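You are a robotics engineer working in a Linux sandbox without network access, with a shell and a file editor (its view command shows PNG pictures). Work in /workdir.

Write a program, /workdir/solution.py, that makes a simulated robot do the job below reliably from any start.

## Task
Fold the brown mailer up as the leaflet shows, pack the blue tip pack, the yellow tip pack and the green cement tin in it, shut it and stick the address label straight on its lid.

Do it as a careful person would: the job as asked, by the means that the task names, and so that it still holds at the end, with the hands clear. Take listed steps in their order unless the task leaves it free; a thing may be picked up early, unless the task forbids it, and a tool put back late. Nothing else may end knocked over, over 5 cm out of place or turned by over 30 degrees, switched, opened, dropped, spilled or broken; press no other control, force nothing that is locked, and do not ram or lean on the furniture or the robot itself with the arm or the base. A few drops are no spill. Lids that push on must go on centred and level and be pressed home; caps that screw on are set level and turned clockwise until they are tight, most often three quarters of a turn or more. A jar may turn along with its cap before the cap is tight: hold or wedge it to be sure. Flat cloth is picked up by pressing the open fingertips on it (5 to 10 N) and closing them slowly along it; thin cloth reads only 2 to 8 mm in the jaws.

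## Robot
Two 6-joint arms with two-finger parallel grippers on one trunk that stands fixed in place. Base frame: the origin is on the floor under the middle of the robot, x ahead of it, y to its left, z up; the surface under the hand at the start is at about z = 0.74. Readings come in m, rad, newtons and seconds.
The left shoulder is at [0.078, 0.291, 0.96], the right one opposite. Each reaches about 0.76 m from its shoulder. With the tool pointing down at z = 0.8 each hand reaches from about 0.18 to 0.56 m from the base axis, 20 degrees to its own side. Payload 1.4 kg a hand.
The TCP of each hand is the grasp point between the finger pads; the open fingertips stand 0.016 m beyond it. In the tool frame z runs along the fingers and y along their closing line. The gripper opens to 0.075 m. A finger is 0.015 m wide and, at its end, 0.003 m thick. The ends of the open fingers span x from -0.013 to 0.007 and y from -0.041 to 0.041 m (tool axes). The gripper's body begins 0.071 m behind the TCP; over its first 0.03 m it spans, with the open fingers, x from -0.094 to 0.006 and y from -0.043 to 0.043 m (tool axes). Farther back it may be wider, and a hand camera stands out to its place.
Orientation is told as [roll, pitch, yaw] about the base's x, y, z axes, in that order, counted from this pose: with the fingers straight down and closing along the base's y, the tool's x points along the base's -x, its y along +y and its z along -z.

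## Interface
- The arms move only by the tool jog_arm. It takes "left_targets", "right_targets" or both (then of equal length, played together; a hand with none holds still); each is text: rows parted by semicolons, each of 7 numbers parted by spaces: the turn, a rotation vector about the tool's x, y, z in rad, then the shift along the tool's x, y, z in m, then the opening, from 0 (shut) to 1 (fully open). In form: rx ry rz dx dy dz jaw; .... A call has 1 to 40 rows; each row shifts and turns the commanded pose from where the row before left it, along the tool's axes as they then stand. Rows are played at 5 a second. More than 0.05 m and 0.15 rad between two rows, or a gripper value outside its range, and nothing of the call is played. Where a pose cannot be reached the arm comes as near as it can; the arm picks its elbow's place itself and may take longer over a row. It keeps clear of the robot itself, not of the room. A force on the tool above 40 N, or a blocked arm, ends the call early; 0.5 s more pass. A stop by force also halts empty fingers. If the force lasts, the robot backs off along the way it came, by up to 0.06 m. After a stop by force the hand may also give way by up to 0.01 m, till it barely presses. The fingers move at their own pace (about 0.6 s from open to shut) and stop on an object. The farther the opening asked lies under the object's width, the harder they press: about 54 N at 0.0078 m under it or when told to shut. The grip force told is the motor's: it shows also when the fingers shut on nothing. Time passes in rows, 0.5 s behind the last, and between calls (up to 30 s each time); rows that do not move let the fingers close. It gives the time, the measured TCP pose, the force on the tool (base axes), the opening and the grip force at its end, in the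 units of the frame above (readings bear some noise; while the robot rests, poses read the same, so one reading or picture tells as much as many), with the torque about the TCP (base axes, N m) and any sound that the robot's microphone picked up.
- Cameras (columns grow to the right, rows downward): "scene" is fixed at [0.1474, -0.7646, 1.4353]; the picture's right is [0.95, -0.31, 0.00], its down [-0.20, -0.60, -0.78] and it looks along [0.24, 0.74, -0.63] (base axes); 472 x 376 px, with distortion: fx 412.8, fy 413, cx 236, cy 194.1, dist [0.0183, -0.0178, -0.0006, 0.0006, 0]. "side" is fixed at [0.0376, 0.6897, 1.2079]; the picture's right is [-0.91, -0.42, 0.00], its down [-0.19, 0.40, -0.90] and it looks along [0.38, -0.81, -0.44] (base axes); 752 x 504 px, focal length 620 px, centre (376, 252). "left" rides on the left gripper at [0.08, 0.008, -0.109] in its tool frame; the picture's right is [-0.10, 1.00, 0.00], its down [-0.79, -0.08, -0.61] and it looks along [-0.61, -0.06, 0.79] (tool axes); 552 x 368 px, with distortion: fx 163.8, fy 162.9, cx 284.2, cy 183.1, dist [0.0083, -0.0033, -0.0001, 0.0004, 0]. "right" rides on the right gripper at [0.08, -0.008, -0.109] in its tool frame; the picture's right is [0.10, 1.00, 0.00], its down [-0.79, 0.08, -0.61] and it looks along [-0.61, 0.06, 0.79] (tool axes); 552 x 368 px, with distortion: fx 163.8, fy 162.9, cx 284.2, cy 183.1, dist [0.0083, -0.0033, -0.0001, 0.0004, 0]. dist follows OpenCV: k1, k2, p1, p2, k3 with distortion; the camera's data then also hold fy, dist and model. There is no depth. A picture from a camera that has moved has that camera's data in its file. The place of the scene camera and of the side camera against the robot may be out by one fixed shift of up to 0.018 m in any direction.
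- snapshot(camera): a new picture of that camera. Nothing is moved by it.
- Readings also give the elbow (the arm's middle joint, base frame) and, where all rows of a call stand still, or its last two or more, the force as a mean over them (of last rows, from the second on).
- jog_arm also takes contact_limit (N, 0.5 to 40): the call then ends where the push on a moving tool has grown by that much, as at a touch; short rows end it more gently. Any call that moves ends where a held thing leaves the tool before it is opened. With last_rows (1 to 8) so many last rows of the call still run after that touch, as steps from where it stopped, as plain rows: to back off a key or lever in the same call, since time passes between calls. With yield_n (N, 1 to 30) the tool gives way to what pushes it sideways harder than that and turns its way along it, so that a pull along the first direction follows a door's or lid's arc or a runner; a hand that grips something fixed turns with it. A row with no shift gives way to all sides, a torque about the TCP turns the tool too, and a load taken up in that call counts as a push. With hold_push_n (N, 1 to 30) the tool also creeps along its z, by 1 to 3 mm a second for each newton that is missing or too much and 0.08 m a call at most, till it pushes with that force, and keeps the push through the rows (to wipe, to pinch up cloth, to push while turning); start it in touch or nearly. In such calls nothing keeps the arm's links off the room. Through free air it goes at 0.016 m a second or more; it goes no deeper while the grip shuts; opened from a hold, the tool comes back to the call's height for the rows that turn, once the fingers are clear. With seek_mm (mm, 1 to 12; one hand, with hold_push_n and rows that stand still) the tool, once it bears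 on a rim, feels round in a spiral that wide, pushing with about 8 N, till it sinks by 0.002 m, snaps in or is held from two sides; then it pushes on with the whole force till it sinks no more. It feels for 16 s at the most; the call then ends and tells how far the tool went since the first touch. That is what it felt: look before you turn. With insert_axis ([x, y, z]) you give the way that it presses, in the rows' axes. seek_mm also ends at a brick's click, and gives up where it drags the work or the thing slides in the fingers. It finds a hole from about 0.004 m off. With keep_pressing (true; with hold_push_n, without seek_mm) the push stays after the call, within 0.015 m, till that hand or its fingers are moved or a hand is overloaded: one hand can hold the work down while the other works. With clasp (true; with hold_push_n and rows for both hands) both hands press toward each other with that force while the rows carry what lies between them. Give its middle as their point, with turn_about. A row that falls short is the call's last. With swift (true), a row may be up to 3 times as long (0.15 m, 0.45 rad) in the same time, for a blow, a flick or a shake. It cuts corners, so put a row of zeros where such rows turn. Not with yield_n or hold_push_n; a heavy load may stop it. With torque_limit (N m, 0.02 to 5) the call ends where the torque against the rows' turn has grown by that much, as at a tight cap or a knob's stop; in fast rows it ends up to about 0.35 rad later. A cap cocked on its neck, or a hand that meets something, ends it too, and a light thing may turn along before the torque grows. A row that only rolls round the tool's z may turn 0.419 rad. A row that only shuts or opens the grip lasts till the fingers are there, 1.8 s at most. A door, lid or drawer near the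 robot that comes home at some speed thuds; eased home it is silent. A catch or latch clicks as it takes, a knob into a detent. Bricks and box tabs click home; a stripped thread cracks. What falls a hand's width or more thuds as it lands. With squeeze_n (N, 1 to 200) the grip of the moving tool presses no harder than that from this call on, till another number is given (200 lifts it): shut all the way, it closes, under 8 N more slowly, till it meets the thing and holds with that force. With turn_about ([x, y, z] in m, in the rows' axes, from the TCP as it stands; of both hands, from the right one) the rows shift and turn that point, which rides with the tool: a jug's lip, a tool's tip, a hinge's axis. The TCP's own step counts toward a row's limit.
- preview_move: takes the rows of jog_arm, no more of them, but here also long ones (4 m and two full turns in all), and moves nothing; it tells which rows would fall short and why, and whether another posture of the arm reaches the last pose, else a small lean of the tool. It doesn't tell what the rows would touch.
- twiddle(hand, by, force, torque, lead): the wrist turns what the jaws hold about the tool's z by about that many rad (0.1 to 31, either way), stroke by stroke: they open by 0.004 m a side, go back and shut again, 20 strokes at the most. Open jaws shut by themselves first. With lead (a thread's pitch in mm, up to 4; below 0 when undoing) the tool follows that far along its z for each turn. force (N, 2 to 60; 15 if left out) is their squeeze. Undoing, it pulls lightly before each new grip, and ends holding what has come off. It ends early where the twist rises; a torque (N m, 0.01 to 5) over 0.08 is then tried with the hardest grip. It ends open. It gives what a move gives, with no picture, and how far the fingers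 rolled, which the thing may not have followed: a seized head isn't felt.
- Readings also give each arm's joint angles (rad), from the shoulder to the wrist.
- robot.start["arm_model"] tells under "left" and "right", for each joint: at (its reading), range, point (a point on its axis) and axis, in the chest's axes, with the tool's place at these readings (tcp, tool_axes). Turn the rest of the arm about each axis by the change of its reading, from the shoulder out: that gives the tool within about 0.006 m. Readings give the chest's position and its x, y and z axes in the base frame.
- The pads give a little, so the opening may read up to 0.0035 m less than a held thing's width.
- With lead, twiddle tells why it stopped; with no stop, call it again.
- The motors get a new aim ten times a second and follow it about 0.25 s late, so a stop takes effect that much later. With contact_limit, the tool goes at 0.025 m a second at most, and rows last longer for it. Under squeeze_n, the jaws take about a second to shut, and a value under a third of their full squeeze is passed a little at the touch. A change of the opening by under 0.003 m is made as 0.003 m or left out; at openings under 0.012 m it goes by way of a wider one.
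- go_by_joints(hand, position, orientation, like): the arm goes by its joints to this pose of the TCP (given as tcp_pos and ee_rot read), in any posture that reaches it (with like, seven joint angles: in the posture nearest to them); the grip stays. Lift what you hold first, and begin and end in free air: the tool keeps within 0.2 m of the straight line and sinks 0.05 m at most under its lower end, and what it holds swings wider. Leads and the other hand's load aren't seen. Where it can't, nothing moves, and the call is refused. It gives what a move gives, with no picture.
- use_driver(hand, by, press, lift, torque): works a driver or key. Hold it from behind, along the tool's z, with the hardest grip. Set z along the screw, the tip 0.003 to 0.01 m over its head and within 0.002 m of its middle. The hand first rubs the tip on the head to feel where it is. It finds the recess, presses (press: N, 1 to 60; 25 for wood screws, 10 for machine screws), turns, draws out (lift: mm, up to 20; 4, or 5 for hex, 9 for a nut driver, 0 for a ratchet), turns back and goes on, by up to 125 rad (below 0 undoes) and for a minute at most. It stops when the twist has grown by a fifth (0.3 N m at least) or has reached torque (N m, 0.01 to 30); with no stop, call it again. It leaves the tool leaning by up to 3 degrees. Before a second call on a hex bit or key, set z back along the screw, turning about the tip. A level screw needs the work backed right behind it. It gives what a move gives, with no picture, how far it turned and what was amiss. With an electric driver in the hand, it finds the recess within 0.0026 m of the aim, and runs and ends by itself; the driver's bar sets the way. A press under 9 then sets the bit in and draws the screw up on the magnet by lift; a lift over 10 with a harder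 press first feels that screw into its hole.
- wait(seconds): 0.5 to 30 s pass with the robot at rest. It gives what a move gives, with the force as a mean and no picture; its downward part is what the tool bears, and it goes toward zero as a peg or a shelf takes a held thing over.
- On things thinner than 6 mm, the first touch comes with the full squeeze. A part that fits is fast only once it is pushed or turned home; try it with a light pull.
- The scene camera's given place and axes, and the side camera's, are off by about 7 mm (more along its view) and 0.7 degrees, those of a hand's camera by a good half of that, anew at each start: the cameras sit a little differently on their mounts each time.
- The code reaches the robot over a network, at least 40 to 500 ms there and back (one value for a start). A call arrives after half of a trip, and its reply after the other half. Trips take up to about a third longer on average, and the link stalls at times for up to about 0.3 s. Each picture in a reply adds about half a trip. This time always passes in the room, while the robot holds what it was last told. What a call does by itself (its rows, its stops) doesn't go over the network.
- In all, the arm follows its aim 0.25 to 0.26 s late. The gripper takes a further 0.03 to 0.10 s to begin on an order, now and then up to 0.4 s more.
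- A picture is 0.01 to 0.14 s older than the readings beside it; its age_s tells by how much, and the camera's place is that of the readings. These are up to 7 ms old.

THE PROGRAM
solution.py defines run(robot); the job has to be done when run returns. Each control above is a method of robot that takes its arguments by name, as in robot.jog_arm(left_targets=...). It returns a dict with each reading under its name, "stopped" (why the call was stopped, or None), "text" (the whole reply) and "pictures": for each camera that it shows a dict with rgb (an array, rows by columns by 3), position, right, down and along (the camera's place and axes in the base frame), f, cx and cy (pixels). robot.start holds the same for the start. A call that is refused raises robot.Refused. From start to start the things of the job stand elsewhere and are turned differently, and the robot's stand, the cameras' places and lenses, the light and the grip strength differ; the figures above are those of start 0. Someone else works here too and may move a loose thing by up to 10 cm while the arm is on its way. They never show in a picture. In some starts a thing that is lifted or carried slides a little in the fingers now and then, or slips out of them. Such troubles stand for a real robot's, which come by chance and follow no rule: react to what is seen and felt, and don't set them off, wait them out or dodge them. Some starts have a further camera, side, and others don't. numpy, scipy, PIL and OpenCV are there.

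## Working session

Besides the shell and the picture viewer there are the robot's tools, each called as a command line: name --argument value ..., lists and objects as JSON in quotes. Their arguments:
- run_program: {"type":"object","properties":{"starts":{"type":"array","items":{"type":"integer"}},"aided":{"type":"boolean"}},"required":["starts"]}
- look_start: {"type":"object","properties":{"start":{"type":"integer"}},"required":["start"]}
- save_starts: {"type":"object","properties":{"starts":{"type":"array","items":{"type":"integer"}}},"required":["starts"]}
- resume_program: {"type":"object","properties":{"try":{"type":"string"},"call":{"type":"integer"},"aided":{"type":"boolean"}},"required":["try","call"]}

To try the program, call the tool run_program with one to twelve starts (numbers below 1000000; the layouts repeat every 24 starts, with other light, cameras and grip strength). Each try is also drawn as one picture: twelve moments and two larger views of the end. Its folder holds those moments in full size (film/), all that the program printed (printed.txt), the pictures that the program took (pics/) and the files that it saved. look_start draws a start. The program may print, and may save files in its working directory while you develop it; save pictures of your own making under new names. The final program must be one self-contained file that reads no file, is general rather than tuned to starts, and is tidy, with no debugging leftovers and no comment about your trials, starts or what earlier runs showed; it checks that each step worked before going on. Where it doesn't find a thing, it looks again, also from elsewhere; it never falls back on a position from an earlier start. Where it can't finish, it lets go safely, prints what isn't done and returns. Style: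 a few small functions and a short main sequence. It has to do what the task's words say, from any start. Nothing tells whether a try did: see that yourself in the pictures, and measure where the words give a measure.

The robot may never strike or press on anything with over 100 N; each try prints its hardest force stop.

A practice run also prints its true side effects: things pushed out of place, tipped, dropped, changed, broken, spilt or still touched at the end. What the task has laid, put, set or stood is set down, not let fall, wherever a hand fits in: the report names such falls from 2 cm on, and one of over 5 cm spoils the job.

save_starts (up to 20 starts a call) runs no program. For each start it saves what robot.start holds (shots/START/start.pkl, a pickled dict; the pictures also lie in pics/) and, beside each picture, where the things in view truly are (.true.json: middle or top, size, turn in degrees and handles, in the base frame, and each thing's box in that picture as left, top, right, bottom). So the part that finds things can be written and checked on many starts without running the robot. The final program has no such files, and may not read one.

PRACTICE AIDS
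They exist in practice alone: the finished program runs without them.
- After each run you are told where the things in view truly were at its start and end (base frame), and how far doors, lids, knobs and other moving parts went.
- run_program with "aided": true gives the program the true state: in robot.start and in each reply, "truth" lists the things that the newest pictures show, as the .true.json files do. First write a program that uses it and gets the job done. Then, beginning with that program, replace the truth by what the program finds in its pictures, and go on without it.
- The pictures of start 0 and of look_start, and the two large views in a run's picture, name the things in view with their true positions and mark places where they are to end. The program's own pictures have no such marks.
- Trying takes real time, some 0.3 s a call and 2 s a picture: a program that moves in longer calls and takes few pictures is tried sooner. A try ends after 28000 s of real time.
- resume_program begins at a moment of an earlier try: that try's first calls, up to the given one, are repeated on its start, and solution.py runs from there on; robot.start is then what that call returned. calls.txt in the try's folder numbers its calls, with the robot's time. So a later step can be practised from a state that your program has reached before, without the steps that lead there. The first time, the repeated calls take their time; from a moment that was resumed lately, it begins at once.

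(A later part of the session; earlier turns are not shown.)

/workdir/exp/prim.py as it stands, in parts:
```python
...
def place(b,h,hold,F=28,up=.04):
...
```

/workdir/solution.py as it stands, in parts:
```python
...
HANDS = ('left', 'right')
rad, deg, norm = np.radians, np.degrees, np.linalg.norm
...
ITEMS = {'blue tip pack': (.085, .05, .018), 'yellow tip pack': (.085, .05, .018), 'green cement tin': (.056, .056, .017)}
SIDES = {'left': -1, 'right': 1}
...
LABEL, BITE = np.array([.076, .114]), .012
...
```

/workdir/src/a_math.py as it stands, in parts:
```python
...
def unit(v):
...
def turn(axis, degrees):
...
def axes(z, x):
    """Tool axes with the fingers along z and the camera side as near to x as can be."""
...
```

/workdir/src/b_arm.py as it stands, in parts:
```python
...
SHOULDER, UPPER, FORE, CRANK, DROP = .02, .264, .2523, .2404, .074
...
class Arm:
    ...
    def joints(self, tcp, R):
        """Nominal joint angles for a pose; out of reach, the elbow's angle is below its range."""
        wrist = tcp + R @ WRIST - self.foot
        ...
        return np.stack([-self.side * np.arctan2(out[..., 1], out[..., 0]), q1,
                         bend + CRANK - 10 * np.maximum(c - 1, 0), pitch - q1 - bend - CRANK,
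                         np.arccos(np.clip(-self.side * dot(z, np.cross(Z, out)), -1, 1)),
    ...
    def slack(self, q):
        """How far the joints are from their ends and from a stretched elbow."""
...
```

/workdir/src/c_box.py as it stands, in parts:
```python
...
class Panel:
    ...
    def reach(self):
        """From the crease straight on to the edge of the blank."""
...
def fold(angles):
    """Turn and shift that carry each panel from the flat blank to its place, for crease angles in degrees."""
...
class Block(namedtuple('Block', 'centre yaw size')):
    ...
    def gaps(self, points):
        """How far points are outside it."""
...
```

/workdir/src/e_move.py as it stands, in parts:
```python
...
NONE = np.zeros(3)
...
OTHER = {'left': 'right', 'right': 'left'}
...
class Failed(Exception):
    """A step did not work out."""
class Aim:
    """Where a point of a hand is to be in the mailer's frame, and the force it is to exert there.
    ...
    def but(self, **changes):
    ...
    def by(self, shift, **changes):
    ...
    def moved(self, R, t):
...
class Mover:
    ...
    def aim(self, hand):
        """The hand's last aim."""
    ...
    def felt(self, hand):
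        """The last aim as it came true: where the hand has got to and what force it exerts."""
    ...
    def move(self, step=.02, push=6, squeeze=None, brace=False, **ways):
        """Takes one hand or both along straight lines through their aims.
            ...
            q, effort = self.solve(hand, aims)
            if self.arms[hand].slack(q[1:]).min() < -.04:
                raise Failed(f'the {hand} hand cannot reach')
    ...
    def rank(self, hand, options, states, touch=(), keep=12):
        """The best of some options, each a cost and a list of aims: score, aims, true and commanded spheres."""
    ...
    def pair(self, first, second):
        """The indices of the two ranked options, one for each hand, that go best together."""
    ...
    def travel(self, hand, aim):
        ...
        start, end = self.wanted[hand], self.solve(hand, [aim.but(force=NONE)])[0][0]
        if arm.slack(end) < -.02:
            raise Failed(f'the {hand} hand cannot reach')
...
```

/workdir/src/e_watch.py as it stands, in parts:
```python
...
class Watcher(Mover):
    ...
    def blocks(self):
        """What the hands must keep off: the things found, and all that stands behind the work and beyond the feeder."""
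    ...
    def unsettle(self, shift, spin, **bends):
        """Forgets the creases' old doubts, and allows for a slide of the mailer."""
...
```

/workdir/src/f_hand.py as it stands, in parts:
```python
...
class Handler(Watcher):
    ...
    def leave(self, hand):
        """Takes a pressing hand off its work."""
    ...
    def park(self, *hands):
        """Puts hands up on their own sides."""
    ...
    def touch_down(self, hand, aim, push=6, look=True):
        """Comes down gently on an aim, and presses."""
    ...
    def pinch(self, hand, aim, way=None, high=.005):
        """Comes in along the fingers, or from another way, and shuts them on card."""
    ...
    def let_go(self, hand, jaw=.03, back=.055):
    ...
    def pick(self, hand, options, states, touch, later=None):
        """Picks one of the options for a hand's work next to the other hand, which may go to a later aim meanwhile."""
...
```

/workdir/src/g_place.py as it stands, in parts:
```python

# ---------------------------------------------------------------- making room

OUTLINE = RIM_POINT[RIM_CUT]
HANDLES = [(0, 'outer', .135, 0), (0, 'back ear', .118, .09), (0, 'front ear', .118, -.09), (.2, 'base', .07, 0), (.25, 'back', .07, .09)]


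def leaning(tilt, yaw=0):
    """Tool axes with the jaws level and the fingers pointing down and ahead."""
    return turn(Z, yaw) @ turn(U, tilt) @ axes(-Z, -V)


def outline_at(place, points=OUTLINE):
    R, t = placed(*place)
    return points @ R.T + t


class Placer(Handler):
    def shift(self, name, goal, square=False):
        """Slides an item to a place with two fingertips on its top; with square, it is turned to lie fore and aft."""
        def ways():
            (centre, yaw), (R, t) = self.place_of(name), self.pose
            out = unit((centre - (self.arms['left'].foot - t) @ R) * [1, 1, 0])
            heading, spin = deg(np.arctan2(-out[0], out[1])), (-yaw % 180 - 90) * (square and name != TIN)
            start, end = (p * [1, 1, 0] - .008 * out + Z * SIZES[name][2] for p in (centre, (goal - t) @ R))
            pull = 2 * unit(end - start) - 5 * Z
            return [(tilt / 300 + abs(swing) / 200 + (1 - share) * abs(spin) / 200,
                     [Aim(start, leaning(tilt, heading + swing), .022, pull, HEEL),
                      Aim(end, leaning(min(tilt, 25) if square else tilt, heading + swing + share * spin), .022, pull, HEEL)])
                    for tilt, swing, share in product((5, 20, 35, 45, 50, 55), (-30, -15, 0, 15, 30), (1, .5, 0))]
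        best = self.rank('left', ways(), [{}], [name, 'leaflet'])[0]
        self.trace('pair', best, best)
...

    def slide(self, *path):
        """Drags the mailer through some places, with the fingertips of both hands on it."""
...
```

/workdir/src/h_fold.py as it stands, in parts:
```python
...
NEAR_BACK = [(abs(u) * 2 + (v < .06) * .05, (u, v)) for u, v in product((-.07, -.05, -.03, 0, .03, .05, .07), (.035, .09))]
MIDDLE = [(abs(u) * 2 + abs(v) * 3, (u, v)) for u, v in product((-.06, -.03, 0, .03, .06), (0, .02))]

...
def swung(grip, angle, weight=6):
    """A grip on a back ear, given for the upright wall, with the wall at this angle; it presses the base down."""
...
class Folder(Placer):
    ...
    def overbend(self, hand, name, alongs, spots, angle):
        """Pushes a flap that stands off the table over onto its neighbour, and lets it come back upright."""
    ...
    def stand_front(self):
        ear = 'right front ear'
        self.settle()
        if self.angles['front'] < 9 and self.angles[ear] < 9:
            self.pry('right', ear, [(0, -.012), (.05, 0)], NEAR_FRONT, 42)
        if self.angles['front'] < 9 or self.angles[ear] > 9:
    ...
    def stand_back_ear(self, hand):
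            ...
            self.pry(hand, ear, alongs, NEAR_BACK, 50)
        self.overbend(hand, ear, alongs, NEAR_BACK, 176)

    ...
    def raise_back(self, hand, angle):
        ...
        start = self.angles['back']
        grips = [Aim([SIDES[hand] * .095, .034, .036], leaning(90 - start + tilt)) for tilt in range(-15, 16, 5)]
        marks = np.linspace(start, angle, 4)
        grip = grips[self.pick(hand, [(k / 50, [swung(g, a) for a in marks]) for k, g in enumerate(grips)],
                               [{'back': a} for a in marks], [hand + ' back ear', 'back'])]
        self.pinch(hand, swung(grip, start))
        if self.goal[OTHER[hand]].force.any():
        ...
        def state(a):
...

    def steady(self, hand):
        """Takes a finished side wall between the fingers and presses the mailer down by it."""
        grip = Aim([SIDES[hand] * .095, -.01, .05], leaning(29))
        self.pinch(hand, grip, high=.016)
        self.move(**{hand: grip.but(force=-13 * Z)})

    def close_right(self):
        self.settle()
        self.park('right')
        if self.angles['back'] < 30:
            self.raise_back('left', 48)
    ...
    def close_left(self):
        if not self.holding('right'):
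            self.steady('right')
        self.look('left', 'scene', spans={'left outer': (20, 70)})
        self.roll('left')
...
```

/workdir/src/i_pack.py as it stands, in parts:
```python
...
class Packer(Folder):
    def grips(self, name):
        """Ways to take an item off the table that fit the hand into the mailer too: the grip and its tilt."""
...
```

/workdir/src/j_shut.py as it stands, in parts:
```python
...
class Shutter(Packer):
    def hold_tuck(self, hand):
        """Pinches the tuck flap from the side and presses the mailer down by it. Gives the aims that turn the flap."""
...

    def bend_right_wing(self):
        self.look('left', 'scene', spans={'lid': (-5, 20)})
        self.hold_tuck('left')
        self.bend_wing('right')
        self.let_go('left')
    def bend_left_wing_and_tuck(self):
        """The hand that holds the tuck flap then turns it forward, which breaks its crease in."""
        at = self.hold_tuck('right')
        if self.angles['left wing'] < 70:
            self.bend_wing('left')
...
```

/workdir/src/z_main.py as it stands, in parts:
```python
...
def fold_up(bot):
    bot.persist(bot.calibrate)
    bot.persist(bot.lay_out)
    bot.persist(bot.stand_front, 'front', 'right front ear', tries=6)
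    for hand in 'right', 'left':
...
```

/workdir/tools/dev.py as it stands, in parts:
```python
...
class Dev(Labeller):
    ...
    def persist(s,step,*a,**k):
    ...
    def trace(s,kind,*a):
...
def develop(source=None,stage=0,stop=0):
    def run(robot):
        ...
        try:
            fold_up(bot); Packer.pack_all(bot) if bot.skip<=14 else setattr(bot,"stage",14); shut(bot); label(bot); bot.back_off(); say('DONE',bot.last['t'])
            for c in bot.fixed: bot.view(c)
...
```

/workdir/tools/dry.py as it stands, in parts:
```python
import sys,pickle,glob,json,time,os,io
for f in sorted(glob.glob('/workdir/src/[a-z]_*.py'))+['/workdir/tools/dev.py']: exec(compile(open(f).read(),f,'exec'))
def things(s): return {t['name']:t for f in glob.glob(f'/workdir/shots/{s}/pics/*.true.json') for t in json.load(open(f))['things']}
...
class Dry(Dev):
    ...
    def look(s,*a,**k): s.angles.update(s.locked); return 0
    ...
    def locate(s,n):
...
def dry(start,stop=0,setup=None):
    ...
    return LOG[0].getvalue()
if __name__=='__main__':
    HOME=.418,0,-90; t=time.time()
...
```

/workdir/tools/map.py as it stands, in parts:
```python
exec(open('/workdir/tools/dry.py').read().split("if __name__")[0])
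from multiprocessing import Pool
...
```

```bash
cd /workdir && python3 - <<'E'
def sub(f,a,b,n=1):
    s=open(f).read(); assert a in s,(f,a); open(f,'w').write(s.replace(a,b) if n==0 else s.replace(a,b,n))
sub('src/b_arm.py','bend + CRANK - 10 * np.maximum(c - 1, 0)','bend + CRANK - np.maximum(c - 1, 0)')
sub('src/e_move.py','.min() < -.04:','.min() < -.25:')
sub('src/e_move.py','arm.slack(end) < -.02:','arm.slack(end) < -.17:')
sub('src/h_fold.py',"""        self.overbend(hand, ear, alongs, NEAR_BACK, 176)""","""        self.overbend(hand, ear, alongs, NEAR_BACK + AROUND_BACK, 176)""")
sub('src/h_fold.py',"MIDDLE = [","AROUND_BACK = [(abs(u) * 2 + .1, (u, v)) for u, v in product((-.06, -.04, .04, .06), (-.01, .15, .19))]\nMIDDLE = [")
sub('src/h_fold.py',"""for tilt in range(-15, 16, 5)]
        marks = np.linspace(start, angle, 4)
        grip = grips[self.pick(hand, [(k / 50, [swung(g, a) for a in marks]) for k, g in enumerate(grips)],
                               [{'back': a} for a in marks], [hand + ' back ear', 'back'])]
""","""for tilt in range(-15, 36, 5)]
        marks = np.linspace(start, angle, 4)
        options = [(k / 30, [swung(g, start).by(Z * .05, force=NONE)] + [swung(g, a) for a in marks]) for k, g in enumerate(grips)]
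        grip = grips[self.pick(hand, options, [{'back': a} for a in (start, *marks)], [hand + ' back ear', 'back'])]
""")
sub('src/h_fold.py','''    def steady(self, hand):
        """Takes a finished side wall between the fingers and presses the mailer down by it."""
        grip = Aim([SIDES[hand] * .095, -.01, .05], leaning(29))
        self.pinch(hand, grip, high=.016)
        self.move(**{hand: grip.but(force=-13 * Z)})

''','')
sub('src/h_fold.py',"""            self.steady('right')
""","""            self.settle()
            self.move(right=self.take_wall('right').but(force=-13 * Z))
""")
sub('src/j_shut.py',"""    def bend_right_wing(self):
""","""    def bend_right_wing(self):
        self.home = MIDWAY
        self.settle(.01)
""")
sub('src/j_shut.py',"""        at = self.hold_tuck('right')
""","""        self.settle()
        at = self.hold_tuck('right')
""")
sub('src/j_shut.py',"""        self.park('right')
        lid, tuck""","""        self.settle()
        self.park('right')
        lid, tuck""")
s=open('src/g_place.py').read()
shift=s[s.index('    def shift('):s.index('    def slide(')]
open('src/g_place.py','w').write('''

# ---------------------------------------------------------------- making room

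MIDWAY = np.array([.41, 0, -90])
SHEET = np.vstack([RIM_POINT[::2], [(u, v, 0) for u, v in product((-.04, 0, .04), np.arange(-.09, .28, .04))]])
FINGER_ROOM = np.array([(s * u, v, 0) for s in (-1, 1) for u, v in ((.275, -.015), (.275, .015), (.173, .09))] + [(.17, -.09, 0), (.13, -.135, 0)])
HANDLES = [(0, 'outer', .135, 0), (0, 'back ear', .118, .09), (0, 'front ear', .118, -.09), (.2, 'base', .07, 0), (.25, 'back', .07, .09)]


def leaning(tilt, yaw=0):
    """Tool axes with the jaws level and the fingers pointing down and ahead."""
    return turn(Z, yaw) @ turn(U, tilt) @ axes(-Z, -V)


def laid_at(places, points=SHEET):
    """Points of the flat blank when it lies at some places."""
    return np.concatenate([points @ R.T + t for R, t in starmap(placed, places)])


def separation(a, b):
    return norm((a - b) * [1, 1, rad(.15)], axis=-1)


def lack(room, need):
    return max(1 - room / need, 0)


class Placer(Handler):
'''+shift+'''    def carried_to(self, aim, place):
        """Aims that ride with the mailer from where it lies to a place."""
        R, t = self.pose
        return [aim.moved(R.T @ T, (s - t) @ R) for T, s in starmap(placed, np.linspace(self.state[POSE], place, 4))]

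    def slide(self, place):
        """Drags the blank to a place with the fingertips of both hands on it."""
        flat = [name for name, (R, _) in fold(self.angles).items() if R[2, 2] > .997]
        options = {}
        for hand, s in SIDES.items():
            stands = self.stands(hand, [(cost, (s * u, v)) for cost, name, u, v in HANDLES if name in flat or f'{hand} {name}' in flat])
            options[hand] = [(cost, self.carried_to(aim.but(force=-7 * Z), place)[::3]) for cost, (aim,) in stands]
        chosen = self.pair(*(self.rank(hand, options[hand], [{}], keep=30) for hand in HANDS))
        aims = {hand: options[hand][k][1][0] for hand, k in zip(HANDS, chosen)}
        for hand in HANDS:
            self.touch_down(hand, aims[hand], push=3)
        ways = {hand: self.carried_to(aim, place) for hand, aim in aims.items()}
        self.move(step=.01, push=3, **{hand: [b.but(force=b.force + 3 * unit(b.p - a.p)) for a, b in zip(way, way[1:])] + way[-1:]
                                       for hand, way in ways.items()})
        self.move(**{hand: way[-1].by((way[-1].p - self.felt(hand).p) * [1, 1, 0]) for hand, way in ways.items()})
        self.state[POSE] = place
        for hand in HANDS:
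            self.leave(hand)

    def take_wall(self, hand):
        """Takes a finished side wall between the fingers."""
        grip = Aim([SIDES[hand] * .095, -.01, .05], leaning(29))
        self.pinch(hand, grip, high=.016)
        return grip

    def tow(self, place):
        """Draws the mailer to a place by a finished side wall."""
        hand = 'left' if 'left outer' in self.locked and self.state[POSE][1] > place[1] else 'right'
        self.park(OTHER[hand])
        self.move(**{hand: self.carried_to(self.take_wall(hand), place)}, step=.01)
        self.state[POSE] = place
        self.let_go(hand, back=.08)

    def crowding(self, places):
        """What it costs to move the flat blank through some places and to work on it at the last one; also the items in the way."""
        points = np.vstack([laid_at(places), laid_at(places[-1:], FINGER_ROOM)])
        blocking = [name for name in ITEMS if self.things[name].gaps(points).min() < .004]
        cost = sum(.12 * (name in blocking) + .05 * min(lack(self.things[name].gaps(points).min(), .015), 2) for name in ITEMS)
        cost += lack(self.blocks()['feeder'].gaps(points).min(), .01) + .2 * lack(self.blocks()['feeder'].gaps(points[-len(FINGER_ROOM):]).min(), .045)
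        cost += 20 * (max(points[:, 0].max() - self.depth, 0) + max(self.edge - .03 - points[:, 0].min(), 0))
        return cost, blocking

    def plan(self):
        """Chooses the working place, and the places on the way there. Gives also the items that have to make way."""
        def awkward(home):
            room = laid_at([home], FINGER_ROOM)
            return abs(home - MIDWAY) @ [1.5, 1.5, .01] + 50 * (max(self.edge - room[:, 0].min(), 0) + max(room[:, 1].max() - self.brink, 0))

        def swept(path):
            return np.vstack([np.linspace(a, b, 8) for a, b in zip([here, *path], path)])
        here = self.state[POSE].copy()
        homes = np.array(list(product(np.arange(.39, .461, .01), np.arange(-.12, .091, .01), range(-100, -79, 5))))
        homes = sorted(homes, key=lambda home: awkward(home) + self.crowding([home])[0])[:12]
        detours = list(product((-.03, 0, .03), (-.06, -.03, 0, .03), (-10, 0, 10)))
        paths = [path for home in homes for path in [[home]] + [[(here + home) / 2 + detour, home] for detour in detours]]
        path = min(paths, key=lambda path: awkward(path[-1]) + self.crowding(swept(path))[0] + .04 * len(path)
                   + .5 * separation(np.array([here, *path[:-1]]), np.array(path)).sum())
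        return path, swept(path), self.crowding(swept(path))[1]

    def refuge(self, name, places):
        """A place to which an item can be slid, out of the way of the blank as it goes through some places."""
        def cost(goal):
            way = [item.moved(*p[:2], item.yaw) for p in np.linspace(item.centre, goal, 6)[1:]]
            corners = way[-1].corners()
            return (norm(goal - item.centre) + lack(way[-1].gaps(needed).min(), .015) + .3 * lack(way[-1].gaps(others).min(), .025)
                    + lack(min(block.gaps(np.vstack([lying, others])).min() for block in way) + .01, .012)
                    + 50 * (max(self.edge - corners[:, 0].min(), 0) + max(corners[:, 1].max() - self.brink, 0) + max(goal[0] - self.depth, 0)))
        item, lying = self.things[name], laid_at(places[:1])
        needed = np.vstack([laid_at(places[::2]), laid_at(places[-1:]), laid_at(places[-1:], FINGER_ROOM)])
        others = np.vstack([thing.corners() for other, thing in self.things.items() if other != name])
        return min((item.centre + [dx, dy, 0] for dx, dy in product(np.arange(-.15, .151, .015), repeat=2)), key=cost)

    def survey(self):
        """Finds the things, and notes how far the table and the free room are known to reach."""
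        for name in (LABEL, *ITEMS):
            self.locate(name)
        points = np.vstack([laid_at([self.state[POSE]]), *(self.things[name].corners() for name in ITEMS)])
        self.edge, self.brink = points[:, 0].min() - .002, points[:, 1].max() + .02
        self.depth = max(self.depth, points[:len(SHEET), 0].max())

    def lay_out(self):
        """Slides the blank to a working place where both hands get at it, and the items out of its way."""
        for _ in range(8):
            path, places, blocking = self.plan()
            self.trace('plan', np.round(path, 3), blocking)
            self.home, way = path[-1], path[0] - self.state[POSE]
            if blocking:
                self.shift(blocking[0], self.refuge(blocking[0], places))
            elif separation(self.state[POSE], self.home) > .012:
                self.slide(self.state[POSE] + way / np.ceil(abs(way[2]) / 32 + .01))
                self.unsettle(.006, 2)
                self.look(*HANDS, 'scene')
            else:
                return
        raise Failed('there is no room for the mailer')

    def settle(self, play=.025):
        """Brings the mailer back if it is off its working place; after a mishap, the items are looked for again."""
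        astray = separation(self.state[POSE], self.home) > play
        if astray and self.locked:
            self.tow(self.home)
            self.unsettle(.006, 2)
            self.look(*HANDS, 'scene')
        elif (astray or self.attempt) and not self.locked:
            for name in ITEMS:
                self.locate(name)
            if astray or self.crowding([self.state[POSE]])[1]:
                self.lay_out()
''')
sub('src/z_main.py','    bot.persist(bot.lay_out)\n','    bot.persist(bot.survey)\n    bot.persist(bot.lay_out)\n')
sub('tools/dev.py','bot.skip<=14 else setattr(bot,"stage",14)','bot.skip<=15 else setattr(bot,"stage",15)')
s=open('tools/dry.py').read(); s=s[:s.index("if __name__")]+'''def brief(start):
    import contextlib,traceback
    t=time.time()
    with contextlib.redirect_stdout(io.StringIO()):
        try: L=dry(start,int(sys.argv[2])).split('\\n')
        except Exception: return traceback.format_exc()
    out=[]; st=0
    for l in L:
        if l.startswith('=='): st=l.split()[1]
        if l.startswith('  pair'):
            v=[float(x) for x in re.findall(r'-?[\\d.]+',l)][2:]
            if min(v[0],v[5])<.06 or min(v[1],v[6])<5 or min(v[2],v[7])<3 or min(v[3],v[8])<-13 or min(v[4],v[9])<3 or v[10]<15: out.append('@'+st+l[6:])
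        elif l.startswith(('  travel','  FAIL','FAIL','DONE','  shift','  plan',' [')): out.append('@'+st+l)
    return '%d (%.0fs) '%(start,time.time()-t)+re.sub(' +',' ',' '.join(out))
if __name__=='__main__':
    from multiprocessing import Pool
    with Pool(2) as p:
        for l in p.imap(brief,eval(sys.argv[1])): print(l,flush=True)
'''
open('tools/dry.py','w').write(s)
E
export OMP_NUM_THREADS=1 OPENBLAS_NUM_THREADS=1; timeout 570 python3 tools/dry.py 'range(24)' 3
```

```text
Traceback (most recent call last):
  File "/workdir/tools/dry.py", line 40, in brief
    try: L=dry(start,int(sys.argv[2])).split('\n')
           ~~~^^^^^^^^^^^^^^^^^^^^^^^^
  File "/workdir/tools/dry.py", line 32, in dry
    try: fold_up(b); b.pack_all(); shut(b); label(b); say('DONE')
         ~~~~~~~^^^
  File "/workdir/src/z_main.py", line 8, in fold_up
    bot.persist(bot.lay_out)
    ~~~~~~~~~~~^^^^^^^^^^^^^
  File "/workdir/tools/dev.py", line 51, in persist
    Labeller.persist(s,logged,*a,**k)
    ~~~~~~~~~~~~~~~~^^^^^^^^^^^^^^^^^
  File "/workdir/src/f_hand.py", line 122, in persist
    return step()
  File "/workdir/tools/dev.py", line 49, in logged
    try: return step()
                ~~~~^^
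  File "/workdir/src/g_place.py", line 141, in lay_out
    self.trace('plan', np.round(path, 3), blocking)
    ~~~~~~~~~~^^^^^^^^^^^^^^^^^^^^^^^^^^^^^^^^^^^^^
  File "/workdir/tools/dev.py", line 79, in trace
    elif a[0] in HANDS: say('  '+kind,s.robot.n,s.tell(a[0]))
         ^^^^^^^^^^^^^
ValueError: The truth value of an array with more than one element is ambiguous. Use a.any() or a.all()

Traceback (most recent call last):
  File "/workdir/tools/dry.py", line 40, in brief
    try: L=dry(start,int(sys.argv[2])).split('\n')
           ~~~^^^^^^^^^^^^^^^^^^^^^^^^
  File "/workdir/tools/dry.py", line 32, in dry
    try: fold_up(b); b.pack_all(); shut(b); label(b); say('DONE')
         ~~~~~~~^^^
  File "/workdir/src/z_main.py", line 8, in fold_up
    bot.persist(bot.lay_out)
    ~~~~~~~~~~~^^^^^^^^^^^^^
  File "/workdir/tools/dev.py", line 51, in persist
    Labeller.persist(s,logged,*a,**k)
    ~~~~~~~~~~~~~~~~^^^^^^^^^^^^^^^^^
  File "/workdir/src/f_hand.py", line 122, in persist
    return step()
  File "/workdir/tools/dev.py", line 49, in logged
    try: return step()
                ~~~~^^
  File "/workdir/src/g_place.py", line 141, in lay_out
    self.trace('plan', np.round(path, 3), blocking)
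    ~~~~~~~~~~^^^^^^^^^^^^^^^^^^^^^^^^^^^^^^^^^^^^^
  File "/workdir/tools/dev.py", line 79, in trace
    elif a[0] in HANDS: say('  '+kind,s.robot.n,s.tell(a[0]))
         ^^^^^^^^^^^^^
ValueError: The truth value of an array with more than one element is ambiguous. Use a.any() or a.all()

Traceback (most recent call last):
  File "/workdir/tools/dry.py", line 40, in brief
    try: L=dry(start,int(sys.argv[2])).split('\n')
           ~~~^^^^^^^^^^^^^^^^^^^^^^^^
  File "/workdir/tools/dry.py", line 32, in dry
    try: fold_up(b); b.pack_all(); shut(b); label(b); say('DONE')
         ~~~~~~~^^^
  File "/workdir/src/z_main.py", line 8, in fold_up
    bot.persist(bot.lay_out)
    ~~~~~~~~~~~^^^^^^^^^^^^^
  File "/workdir/tools/dev.py", line 51, in persist
    Labeller.persist(s,logged,*a,**k)
    ~~~~~~~~~~~~~~~~^^^^^^^^^^^^^^^^^
  File "/workdir/src/f_hand.py", line 122, in persist
    return step()
  File "/workdir/tools/dev.py", line 49, in logged
    try: return step()
                ~~~~^^
  File "/workdir/src/g_place.py", line 141, in lay_out
    self.trace('plan', np.round(path, 3), blocking)
    ~~~~~~~~~~^^^^^^^^^^^^^^^^^^^^^^^^^^^^^^^^^^^^^
  File "/workdir/tools/dev.py", line 79, in trace
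    elif a[0] in HANDS: say('  '+kind,s.robot.n,s.tell(a[0]))
         ^^^^^^^^^^^^^
ValueError: The truth value of an array with more than one element is ambiguous. Use a.any() or a.all()

Traceback (most recent call last):
  File "/workdir/tools/dry.py", line 40, in brief
    try: L=dry(start,int(sys.argv[2])).split('\n')
           ~~~^^^^^^^^^^^^^^^^^^^^^^^^
  File "/workdir/tools/dry.py", line 32, in dry
    try: fold_up(b); b.pack_all(); shut(b); label(b); say('DONE')
         ~~~~~~~^^^
  File "/workdir/src/z_main.py", line 8, in fold_up
    bot.persist(bot.lay_out)
    ~~~~~~~~~~~^^^^^^^^^^^^^
  File "/workdir/tools/dev.py", line 51, in persist
    Labeller.persist(s,logged,*a,**k)
    ~~~~~~~~~~~~~~~~^^^^^^^^^^^^^^^^^
  File "/workdir/src/f_hand.py", line 122, in persist
    return step()
  File "/workdir/tools/dev.py", line 49, in logged
    try: return step()
                ~~~~^^
  File "/workdir/src/g_place.py", line 141, in lay_out
    self.trace('plan', np.round(path, 3), blocking)
    ~~~~~~~~~~^^^^^^^^^^^^^^^^^^^^^^^^^^^^^^^^^^^^^
  File "/workdir/tools/dev.py", line 79, in trace
    elif a[0] in HANDS: say('  '+kind,s.robot.n,s.tell(a[0]))
         ^^^^^^^^^^^^^
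ValueError: The truth value of an array with more than one element is ambiguous. Use a.any() or a.all()

Traceback (most recent call last):
  File "/workdir/tools/dry.py", line 40, in brief
    try: L=dry(start,int(sys.argv[2])).split('\n')
           ~~~^^^^^^^^^^^^^^^^^^^^^^^^
  File "/workdir/tools/dry.py", line 32, in dry
    try: fold_up(b); b.pack_all(); shut(b); label(b); say('DONE')
         ~~~~~~~^^^
  File "/workdir/src/z_main.py", line 8, in fold_up
    bot.persist(bot.lay_out)
    ~~~~~~~~~~~^^^^^^^^^^^^^
  File "/workdir/tools/dev.py", line 51, in persist
    Labeller.persist(s,logged,*a,**k)
    ~~~~~~~~~~~~~~~~^^^^^^^^^^^^^^^^^
  File "/workdir/src/f_hand.py", line 122, in persist
    return step()
  File "/workdir/tools/dev.py", line 49, in logged
    try: return step()
                ~~~~^^
  File "/workdir/src/g_place.py", line 141, in lay_out
    self.trace('plan', np.round(path, 3), blocking)
    ~~~~~~~~~~^^^^^^^^^^^^^^^^^^^^^^^^^^^^^^^^^^^^^
  File "/workdir/tools/dev.py", line 79, in trace
    elif a[0] in HANDS: say('  '+kind,s.robot.n,s.tell(a[0]))
         ^^^^^^^^^^^^^
ValueError: The truth value of an array with more than one element is ambiguous. Use a.any() or a.all()

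Traceback (most recent call last):
  File "/workdir/tools/dry.py", line 40, in brief
    try: L=dry(start,int(sys.argv[2])).split('\n')
           ~~~^^^^^^^^^^^^^^^^^^^^^^^^
  File "/workdir/tools/dry.py", line 32, in dry
    try: fold_up(b); b.pack_all(); shut(b); label(b); say('DONE')
         ~~~~~~~^^^
  File "/workdir/src/z_main.py", line 8, in fold_up
    bot.persist(bot.lay_out)
    ~~~~~~~~~~~^^^^^^^^^^^^^
  File "/workdir/tools/dev.py", line 51, in persist
    Labeller.persist(s,logged,*a,**k)
    ~~~~~~~~~~~~~~~~^^^^^^^^^^^^^^^^^
  File "/workdir/src/f_hand.py", line 122, in persist
    return step()
  File "/workdir/tools/dev.py", line 49, in logged
    try: return step()
                ~~~~^^
  File "/workdir/src/g_place.py", line 141, in lay_out
    self.trace('plan', np.round(path, 3), blocking)
    ~~~~~~~~~~^^^^^^^^^^^^^^^^^^^^^^^^^^^^^^^^^^^^^
  File "/workdir/tools/dev.py", line 79, in trace
    elif a[0] in HANDS: say('  '+kind,s.robot.n,s.tell(a[0]))
         ^^^^^^^^^^^^^
ValueError: The truth value of an array with more than one element is ambiguous. Use a.any() or a.all()

Traceback (most recent call last):
  File "/workdir/tools/dry.py", line 40, in brief
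    try: L=dry(start,int(sys.argv[2])).split('\n')
           ~~~^^^^^^^^^^^^^^^^^^^^^^^^
  File "/workdir/tools/dry.py", line 32, in dry
    try: fold_up(b); b.pack_all(); shut(b); label(b); say('DONE')
         ~~~~~~~^^^
  File "/workdir/src/z_main.py", line 8, in fold_up
    bot.persist(bot.lay_out)
    ~~~~~~~~~~~^^^^^^^^^^^^^
  File "/workdir/tools/dev.py", line 51, in persist
    Labeller.persist(s,logged,*a,**k)
    ~~~~~~~~~~~~~~~~^^^^^^^^^^^^^^^^^
  File "/workdir/src/f_hand.py", line 122, in persist
    return step()
  File "/workdir/tools/dev.py", line 49, in logged
    try: return step()
                ~~~~^^
  File "/workdir/src/g_place.py", line 141, in lay_out
    self.trace('plan', np.round(path, 3), blocking)
    ~~~~~~~~~~^^^^^^^^^^^^^^^^^^^^^^^^^^^^^^^^^^^^^
  File "/workdir/tools/dev.py", line 79, in trace
    elif a[0] in HANDS: say('  '+kind,s.robot.n,s.tell(a[0]))
         ^^^^^^^^^^^^^
ValueError: The truth value of an array with more than one element is ambiguous. Use a.any() or a.all()

Traceback (most recent call last):
  File "/workdir/tools/dry.py", line 40, in brief
    try: L=dry(start,int(sys.argv[2])).split('\n')
           ~~~^^^^^^^^^^^^^^^^^^^^^^^^
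  File "/workdir/tools/dry.py", line 32, in dry
    try: fold_up(b); b.pack_all(); shut(b); label(b); say('DONE')
         ~~~~~~~^^^
  File "/workdir/src/z_main.py", line 8, in fold_up
    bot.persist(bot.lay_out)
    ~~~~~~~~~~~^^^^^^^^^^^^^
  File "/workdir/tools/dev.py", line 51, in persist
    Labeller.persist(s,logged,*a,**k)
    ~~~~~~~~~~~~~~~~^^^^^^^^^^^^^^^^^
  File "/workdir/src/f_hand.py", line 122, in persist
    return step()
  File "/workdir/tools/dev.py", line 49, in logged
    try: return step()
                ~~~~^^
  File "/workdir/src/g_place.py", line 141, in lay_out
    self.trace('plan', np.round(path, 3), blocking)
    ~~~~~~~~~~^^^^^^^^^^^^^^^^^^^^^^^^^^^^^^^^^^^^^
  File "/workdir/tools/dev.py", line 79, in trace
    elif a[0] in HANDS: say('  '+kind,s.robot.n,s.tell(a[0]))
         ^^^^^^^^^^^^^
ValueError: The truth value of an array with more than one element is ambiguous. Use a.any() or a.all()

Traceback (most recent call last):
  File "/workdir/tools/dry.py", line 40, in brief
    try: L=dry(start,int(sys.argv[2])).split('\n')
           ~~~^^^^^^^^^^^^^^^^^^^^^^^^
  File "/workdir/tools/dry.py", line 32, in dry
    try: fold_up(b); b.pack_all(); shut(b); label(b); say('DONE')
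         ~~~~~~~^^^
  File "/workdir/src/z_main.py", line 8, in fold_up
    bot.persist(bot.lay_out)
    ~~~~~~~~~~~^^^^^^^^^^^^^
  File "/workdir/tools/dev.py", line 51, in persist
    Labeller.persist(s,logged,*a,**k)
    ~~~~~~~~~~~~~~~~^^^^^^^^^^^^^^^^^
  File "/workdir/src/f_hand.py", line 122, in persist
    return step()
  File "/workdir/tools/dev.py", line 49, in logged
    try: return step()
                ~~~~^^
  File "/workdir/src/g_place.py", line 141, in lay_out
    self.trace('plan', np.round(path, 3), blocking)
    ~~~~~~~~~~^^^^^^^^^^^^^^^^^^^^^^^^^^^^^^^^^^^^^
  File "/workdir/tools/dev.py", line 79, in trace
    elif a[0] in HANDS: say('  '+kind,s.robot.n,s.tell(a[0]))
         ^^^^^^^^^^^^^
ValueError: The truth value of an array with more than one element is ambiguous. Use a.any() or a.all()

Traceback (most recent call last):
  File "/workdir/tools/dry.py", line 40, in brief
    try: L=dry(start,int(sys.argv[2])).split('\n')
           ~~~^^^^^^^^^^^^^^^^^^^^^^^^
  File "/workdir/tools/dry.py", line 32, in dry
    try: fold_up(b); b.pack_all(); shut(b); label(b); say('DONE')
         ~~~~~~~^^^
  File "/workdir/src/z_main.py", line 8, in fold_up
    bot.persist(bot.lay_out)
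    ~~~~~~~~~~~^^^^^^^^^^^^^
  File "/workdir/tools/dev.py", line 51, in persist
    Labeller.persist(s,logged,*a,**k)
    ~~~~~~~~~~~~~~~~^^^^^^^^^^^^^^^^^
  File "/workdir/src/f_hand.py", line 122, in persist
    return step()
  File "/workdir/tools/dev.py", line 49, in logged
    try: return step()
                ~~~~^^
  File "/workdir/src/g_place.py", line 141, in lay_out
    self.trace('plan', np.round(path, 3), blocking)
    ~~~~~~~~~~^^^^^^^^^^^^^^^^^^^^^^^^^^^^^^^^^^^^^
  File "/workdir/tools/dev.py", line 79, in trace
    elif a[0] in HANDS: say('  '+kind,s.robot.n,s.tell(a[0]))
         ^^^^^^^^^^^^^
ValueError: The truth value of an array with more than one element is ambiguous. Use a.any() or a.all()

Traceback (most recent call last):
  File "/workdir/tools/dry.py", line 40, in brief
    try: L=dry(start,int(sys.argv[2])).split('\n')
           ~~~^^^^^^^^^^^^^^^^^^^^^^^^
  File "/workdir/tools/dry.py", line 32, in dry
    try: fold_up(b); b.pack_all(); shut(b); label(b); say('DONE')
         ~~~~~~~^^^
  File "/workdir/src/z_main.py", line 8, in fold_up
    bot.persist(bot.lay_out)
    ~~~~~~~~~~~^^^^^^^^^^^^^
  File "/workdir/tools/dev.py", line 51, in persist
    Labeller.persist(s,logged,*a,**k)
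    ~~~~~~~~~~~~~~~~^^^^^^^^^^^^^^^^^
  File "/workdir/src/f_hand.py", line 122, in persist
    return step()
  File "/workdir/tools/dev.py", line 49, in logged
    try: return step()
                ~~~~^^
  File "/workdir/src/g_place.py", line 141, in lay_out
    self.trace('plan', np.round(path, 3), blocking)
    ~~~~~~~~~~^^^^^^^^^^^^^^^^^^^^^^^^^^^^^^^^^^^^^
  File "/workdir/tools/dev.py", line 79, in trace
    elif a[0] in HANDS: say('  '+kind,s.robot.n,s.tell(a[0]))
         ^^^^^^^^^^^^^
ValueError: The truth value of an array with more than one element is ambiguous. Use a.any() or a.all()

Traceback (most recent call last):
  File "/workdir/tools/dry.py", line 40, in brief
    try: L=dry(start,int(sys.argv[2])).split('\n')
           ~~~^^^^^^^^^^^^^^^^^^^^^^^^
  File "/workdir/tools/dry.py", line 32, in dry
    try: fold_up(b); b.pack_all(); shut(b); label(b); say('DONE')
         ~~~~~~~^^^
  File "/workdir/src/z_main.py", line 8, in fold_up
    bot.persist(bot.lay_out)
    ~~~~~~~~~~~^^^^^^^^^^^^^
  File "/workdir/tools/dev.py", line 51, in persist
    Labeller.persist(s,logged,*a,**k)
    ~~~~~~~~~~~~~~~~^^^^^^^^^^^^^^^^^
  File "/workdir/src/f_hand.py", line 122, in persist
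    return step()
  File "/workdir/tools/dev.py", line 49, in logged
    try: return step()
                ~~~~^^
  File "/workdir/src/g_place.py", line 141, in lay_out
    self.trace('plan', np.round(path, 3), blocking)
    ~~~~~~~~~~^^^^^^^^^^^^^^^^^^^^^^^^^^^^^^^^^^^^^
  File "/workdir/tools/dev.py", line 79, in trace
    elif a[0] in HANDS: say('  '+kind,s.robot.n,s.tell(a[0]))
         ^^^^^^^^^^^^^
ValueError: The truth value of an array with more than one element is ambiguous. Use a.any() or a.all()

Traceback (most recent call last):
  File "/workdir/tools/dry.py", line 40, in brief
    try: L=dry(start,int(sys.argv[2])).split('\n')
           ~~~^^^^^^^^^^^^^^^^^^^^^^^^
  File "/workdir/tools/dry.py", line 32, in dry
    try: fold_up(b); b.pack_all(); shut(b); label(b); say('DONE')
         ~~~~~~~^^^
  File "/workdir/src/z_main.py", line 8, in fold_up
    bot.persist(bot.lay_out)
    ~~~~~~~~~~~^^^^^^^^^^^^^
  File "/workdir/tools/dev.py", line 51, in persist
    Labeller.persist(s,logged,*a,**k)
    ~~~~~~~~~~~~~~~~^^^^^^^^^^^^^^^^^
  File "/workdir/src/f_hand.py", line 122, in persist
    return step()
  File "/workdir/tools/dev.py", line 49, in logged
    try: return step()
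                ~~~~^^
  File "/workdir/src/g_place.py", line 141, in lay_out
    self.trace('plan', np.round(path, 3), blocking)
    ~~~~~~~~~~^^^^^^^^^^^^^^^^^^^^^^^^^^^^^^^^^^^^^
  File "/workdir/tools/dev.py", line 79, in trace
    elif a[0] in HANDS: say('  '+kind,s.robot.n,s.tell(a[0]))
         ^^^^^^^^^^^^^
ValueError: The truth value of an array with more than one element is ambiguous. Use a.any() or a.all()

Traceback (most recent call last):
  File "/workdir/tools/dry.py", line 40, in brief
    try: L=dry(start,int(sys.argv[2])).split('\n')
           ~~~^^^^^^^^^^^^^^^^^^^^^^^^
  File "/workdir/tools/dry.py", line 32, in dry
    try: fold_up(b); b.pack_all(); shut(b); label(b); say('DONE')
         ~~~~~~~^^^
  File "/workdir/src/z_main.py", line 8, in fold_up
    bot.persist(bot.lay_out)
    ~~~~~~~~~~~^^^^^^^^^^^^^
  File "/workdir/tools/dev.py", line 51, in persist
    Labeller.persist(s,logged,*a,**k)
    ~~~~~~~~~~~~~~~~^^^^^^^^^^^^^^^^^
  File "/workdir/src/f_hand.py", line 122, in persist
    return step()
  File "/workdir/tools/dev.py", line 49, in logged
    try: return step()
                ~~~~^^
  File "/workdir/src/g_place.py", line 141, in lay_out
    self.trace('plan', np.round(path, 3), blocking)
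    ~~~~~~~~~~^^^^^^^^^^^^^^^^^^^^^^^^^^^^^^^^^^^^^
  File "/workdir/tools/dev.py", line 79, in trace
    elif a[0] in HANDS: say('  '+kind,s.robot.n,s.tell(a[0]))
         ^^^^^^^^^^^^^
ValueError: The truth value of an array with more than one element is ambiguous. Use a.any() or a.all()

Traceback (most recent call last):
  File "/workdir/tools/dry.py", line 40, in brief
    try: L=dry(start,int(sys.argv[2])).split('\n')
           ~~~^^^^^^^^^^^^^^^^^^^^^^^^
  File "/workdir/tools/dry.py", line 32, in dry
    try: fold_up(b); b.pack_all(); shut(b); label(b); say('DONE')
         ~~~~~~~^^^
  File "/workdir/src/z_main.py", line 8, in fold_up
    bot.persist(bot.lay_out)
    ~~~~~~~~~~~^^^^^^^^^^^^^
  File "/workdir/tools/dev.py", line 51, in persist
    Labeller.persist(s,logged,*a,**k)
    ~~~~~~~~~~~~~~~~^^^^^^^^^^^^^^^^^
  File "/workdir/src/f_hand.py", line 122, in persist
    return step()
  File "/workdir/tools/dev.py", line 49, in logged
    try: return step()
                ~~~~^^
  File "/workdir/src/g_place.py", line 141, in lay_out
    self.trace('plan', np.round(path, 3), blocking)
    ~~~~~~~~~~^^^^^^^^^^^^^^^^^^^^^^^^^^^^^^^^^^^^^
  File "/workdir/tools/dev.py", line 79, in trace
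    elif a[0] in HANDS: say('  '+kind,s.robot.n,s.tell(a[0]))
         ^^^^^^^^^^^^^
ValueError: The truth value of an array with more than one element is ambiguous. Use a.any() or a.all()

Traceback (most recent call last):
  File "/workdir/tools/dry.py", line 40, in brief
    try: L=dry(start,int(sys.argv[2])).split('\n')
           ~~~^^^^^^^^^^^^^^^^^^^^^^^^
  File "/workdir/tools/dry.py", line 32, in dry
    try: fold_up(b); b.pack_all(); shut(b); label(b); say('DONE')
         ~~~~~~~^^^
  File "/workdir/src/z_main.py", line 8, in fold_up
    bot.persist(bot.lay_out)
    ~~~~~~~~~~~^^^^^^^^^^^^^
  File "/workdir/tools/dev.py", line 51, in persist
    Labeller.persist(s,logged,*a,**k)
    ~~~~~~~~~~~~~~~~^^^^^^^^^^^^^^^^^
  File "/workdir/src/f_hand.py", line 122, in persist
    return step()
  File "/workdir/tools/dev.py", line 49, in logged
    try: return step()
                ~~~~^^
  File "/workdir/src/g_place.py", line 141, in lay_out
    self.trace('plan', np.round(path, 3), blocking)
    ~~~~~~~~~~^^^^^^^^^^^^^^^^^^^^^^^^^^^^^^^^^^^^^
  File "/workdir/tools/dev.py", line 79, in trace
    elif a[0] in HANDS: say('  '+kind,s.robot.n,s.tell(a[0]))
         ^^^^^^^^^^^^^
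ValueError: The truth value of an array with more than one element is ambiguous. Use a.any() or a.all()

Traceback (most recent call last):
  File "/workdir/tools/dry.py", line 40, in brief
    try: L=dry(start,int(sys.argv[2])).split('\n')
           ~~~^^^^^^^^^^^^^^^^^^^^^^^^
  File "/workdir/tools/dry.py", line 32, in dry
    try: fold_up(b); b.pack_all(); shut(b); label(b); say('DONE')
         ~~~~~~~^^^
  File "/workdir/src/z_main.py", line 8, in fold_up
    bot.persist(bot.lay_out)
    ~~~~~~~~~~~^^^^^^^^^^^^^
  File "/workdir/tools/dev.py", line 51, in persist
    Labeller.persist(s,logged,*a,**k)
    ~~~~~~~~~~~~~~~~^^^^^^^^^^^^^^^^^
  File "/workdir/src/f_hand.py", line 122, in persist
    return step()
  File "/workdir/tools/dev.py", line 49, in logged
    try: return step()
                ~~~~^^
  File "/workdir/src/g_place.py", line 141, in lay_out
    self.trace('plan', np.round(path, 3), blocking)
    ~~~~~~~~~~^^^^^^^^^^^^^^^^^^^^^^^^^^^^^^^^^^^^^
  File "/workdir/tools/dev.py", line 79, in trace
    elif a[0] in HANDS: say('  '+kind,s.robot.n,s.tell(a[0]))
         ^^^^^^^^^^^^^
ValueError: The truth value of an array with more than one element is ambiguous. Use a.any() or a.all()

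Traceback (most recent call last):
  File "/workdir/tools/dry.py", line 40, in brief
    try: L=dry(start,int(sys.argv[2])).split('\n')
           ~~~^^^^^^^^^^^^^^^^^^^^^^^^
  File "/workdir/tools/dry.py", line 32, in dry
    try: fold_up(b); b.pack_all(); shut(b); label(b); say('DONE')
         ~~~~~~~^^^
  File "/workdir/src/z_main.py", line 8, in fold_up
    bot.persist(bot.lay_out)
    ~~~~~~~~~~~^^^^^^^^^^^^^
  File "/workdir/tools/dev.py", line 51, in persist
    Labeller.persist(s,logged,*a,**k)
    ~~~~~~~~~~~~~~~~^^^^^^^^^^^^^^^^^
  File "/workdir/src/f_hand.py", line 122, in persist
    return step()
  File "/workdir/tools/dev.py", line 49, in logged
    try: return step()
                ~~~~^^
  File "/workdir/src/g_place.py", line 141, in lay_out
    self.trace('plan', np.round(path, 3), blocking)
    ~~~~~~~~~~^^^^^^^^^^^^^^^^^^^^^^^^^^^^^^^^^^^^^
  File "/workdir/tools/dev.py", line 79, in trace
    elif a[0] in HANDS: say('  '+kind,s.robot.n,s.tell(a[0]))
         ^^^^^^^^^^^^^
ValueError: The truth value of an array with more than one element is ambiguous. Use a.any() or a.all()

Traceback (most recent call last):
  File "/workdir/tools/dry.py", line 40, in brief
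    try: L=dry(start,int(sys.argv[2])).split('\n')
           ~~~^^^^^^^^^^^^^^^^^^^^^^^^
  File "/workdir/tools/dry.py", line 32, in dry
    try: fold_up(b); b.pack_all(); shut(b); label(b); say('DONE')
         ~~~~~~~^^^
  File "/workdir/src/z_main.py", line 8, in fold_up
    bot.persist(bot.lay_out)
    ~~~~~~~~~~~^^^^^^^^^^^^^
  File "/workdir/tools/dev.py", line 51, in persist
    Labeller.persist(s,logged,*a,**k)
    ~~~~~~~~~~~~~~~~^^^^^^^^^^^^^^^^^
  File "/workdir/src/f_hand.py", line 122, in persist
    return step()
  File "/workdir/tools/dev.py", line 49, in logged
    try: return step()
                ~~~~^^
  File "/workdir/src/g_place.py", line 141, in lay_out
    self.trace('plan', np.round(path, 3), blocking)
    ~~~~~~~~~~^^^^^^^^^^^^^^^^^^^^^^^^^^^^^^^^^^^^^
  File "/workdir/tools/dev.py", line 79, in trace
    elif a[0] in HANDS: say('  '+kind,s.robot.n,s.tell(a[0]))
         ^^^^^^^^^^^^^
ValueError: The truth value of an array with more than one element is ambiguous. Use a.any() or a.all()

Traceback (most recent call last):
  File "/workdir/tools/dry.py", line 40, in brief
    try: L=dry(start,int(sys.argv[2])).split('\n')
           ~~~^^^^^^^^^^^^^^^^^^^^^^^^
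  File "/workdir/tools/dry.py", line 32, in dry
    try: fold_up(b); b.pack_all(); shut(b); label(b); say('DONE')
         ~~~~~~~^^^
  File "/workdir/src/z_main.py", line 8, in fold_up
    bot.persist(bot.lay_out)
    ~~~~~~~~~~~^^^^^^^^^^^^^
  File "/workdir/tools/dev.py", line 51, in persist
    Labeller.persist(s,logged,*a,**k)
    ~~~~~~~~~~~~~~~~^^^^^^^^^^^^^^^^^
  File "/workdir/src/f_hand.py", line 122, in persist
    return step()
  File "/workdir/tools/dev.py", line 49, in logged
    try: return step()
                ~~~~^^
  File "/workdir/src/g_place.py", line 141, in lay_out
    self.trace('plan', np.round(path, 3), blocking)
    ~~~~~~~~~~^^^^^^^^^^^^^^^^^^^^^^^^^^^^^^^^^^^^^
  File "/workdir/tools/dev.py", line 79, in trace
    elif a[0] in HANDS: say('  '+kind,s.robot.n,s.tell(a[0]))
         ^^^^^^^^^^^^^
ValueError: The truth value of an array with more than one element is ambiguous. Use a.any() or a.all()

Traceback (most recent call last):
  File "/workdir/tools/dry.py", line 40, in brief
    try: L=dry(start,int(sys.argv[2])).split('\n')
           ~~~^^^^^^^^^^^^^^^^^^^^^^^^
  File "/workdir/tools/dry.py", line 32, in dry
    try: fold_up(b); b.pack_all(); shut(b); label(b); say('DONE')
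         ~~~~~~~^^^
  File "/workdir/src/z_main.py", line 8, in fold_up
    bot.persist(bot.lay_out)
    ~~~~~~~~~~~^^^^^^^^^^^^^
  File "/workdir/tools/dev.py", line 51, in persist
    Labeller.persist(s,logged,*a,**k)
    ~~~~~~~~~~~~~~~~^^^^^^^^^^^^^^^^^
  File "/workdir/src/f_hand.py", line 122, in persist
    return step()
  File "/workdir/tools/dev.py", line 49, in logged
    try: return step()
                ~~~~^^
  File "/workdir/src/g_place.py", line 141, in lay_out
    self.trace('plan', np.round(path, 3), blocking)
    ~~~~~~~~~~^^^^^^^^^^^^^^^^^^^^^^^^^^^^^^^^^^^^^
  File "/workdir/tools/dev.py", line 79, in trace
    elif a[0] in HANDS: say('  '+kind,s.robot.n,s.tell(a[0]))
         ^^^^^^^^^^^^^
ValueError: The truth value of an array with more than one element is ambiguous. Use a.any() or a.all()

Traceback (most recent call last):
  File "/workdir/tools/dry.py", line 40, in brief
    try: L=dry(start,int(sys.argv[2])).split('\n')
           ~~~^^^^^^^^^^^^^^^^^^^^^^^^
  File "/workdir/tools/dry.py", line 32, in dry
    try: fold_up(b); b.pack_all(); shut(b); label(b); say('DONE')
         ~~~~~~~^^^
  File "/workdir/src/z_main.py", line 8, in fold_up
    bot.persist(bot.lay_out)
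    ~~~~~~~~~~~^^^^^^^^^^^^^
  File "/workdir/tools/dev.py", line 51, in persist
    Labeller.persist(s,logged,*a,**k)
    ~~~~~~~~~~~~~~~~^^^^^^^^^^^^^^^^^
  File "/workdir/src/f_hand.py", line 122, in persist
    return step()
  File "/workdir/tools/dev.py", line 49, in logged
    try: return step()
                ~~~~^^
  File "/workdir/src/g_place.py", line 141, in lay_out
    self.trace('plan', np.round(path, 3), blocking)
    ~~~~~~~~~~^^^^^^^^^^^^^^^^^^^^^^^^^^^^^^^^^^^^^
  File "/workdir/tools/dev.py", line 79, in trace
    elif a[0] in HANDS: say('  '+kind,s.robot.n,s.tell(a[0]))
         ^^^^^^^^^^^^^
ValueError: The truth value of an array with more than one element is ambiguous. Use a.any() or a.all()

Traceback (most recent call last):
  File "/workdir/tools/dry.py", line 40, in brief
    try: L=dry(start,int(sys.argv[2])).split('\n')
           ~~~^^^^^^^^^^^^^^^^^^^^^^^^
  File "/workdir/tools/dry.py", line 32, in dry
    try: fold_up(b); b.pack_all(); shut(b); label(b); say('DONE')
         ~~~~~~~^^^
  File "/workdir/src/z_main.py", line 8, in fold_up
    bot.persist(bot.lay_out)
    ~~~~~~~~~~~^^^^^^^^^^^^^
  File "/workdir/tools/dev.py", line 51, in persist
    Labeller.persist(s,logged,*a,**k)
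    ~~~~~~~~~~~~~~~~^^^^^^^^^^^^^^^^^
  File "/workdir/src/f_hand.py", line 122, in persist
    return step()
  File "/workdir/tools/dev.py", line 49, in logged
    try: return step()
                ~~~~^^
  File "/workdir/src/g_place.py", line 141, in lay_out
    self.trace('plan', np.round(path, 3), blocking)
    ~~~~~~~~~~^^^^^^^^^^^^^^^^^^^^^^^^^^^^^^^^^^^^^
  File "/workdir/tools/dev.py", line 79, in trace
    elif a[0] in HANDS: say('  '+kind,s.robot.n,s.tell(a[0]))
         ^^^^^^^^^^^^^
ValueError: The truth value of an array with more than one element is ambiguous. Use a.any() or a.all()

Traceback (most recent call last):
  File "/workdir/tools/dry.py", line 40, in brief
    try: L=dry(start,int(sys.argv[2])).split('\n')
           ~~~^^^^^^^^^^^^^^^^^^^^^^^^
  File "/workdir/tools/dry.py", line 32, in dry
    try: fold_up(b); b.pack_all(); shut(b); label(b); say('DONE')
         ~~~~~~~^^^
  File "/workdir/src/z_main.py", line 8, in fold_up
    bot.persist(bot.lay_out)
    ~~~~~~~~~~~^^^^^^^^^^^^^
  File "/workdir/tools/dev.py", line 51, in persist
    Labeller.persist(s,logged,*a,**k)
    ~~~~~~~~~~~~~~~~^^^^^^^^^^^^^^^^^
  File "/workdir/src/f_hand.py", line 122, in persist
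    return step()
  File "/workdir/tools/dev.py", line 49, in logged
    try: return step()
                ~~~~^^
  File "/workdir/src/g_place.py", line 141, in lay_out
    self.trace('plan', np.round(path, 3), blocking)
    ~~~~~~~~~~^^^^^^^^^^^^^^^^^^^^^^^^^^^^^^^^^^^^^
  File "/workdir/tools/dev.py", line 79, in trace
    elif a[0] in HANDS: say('  '+kind,s.robot.n,s.tell(a[0]))
         ^^^^^^^^^^^^^
ValueError: The truth value of an array with more than one element is ambiguous. Use a.any() or a.all()
```

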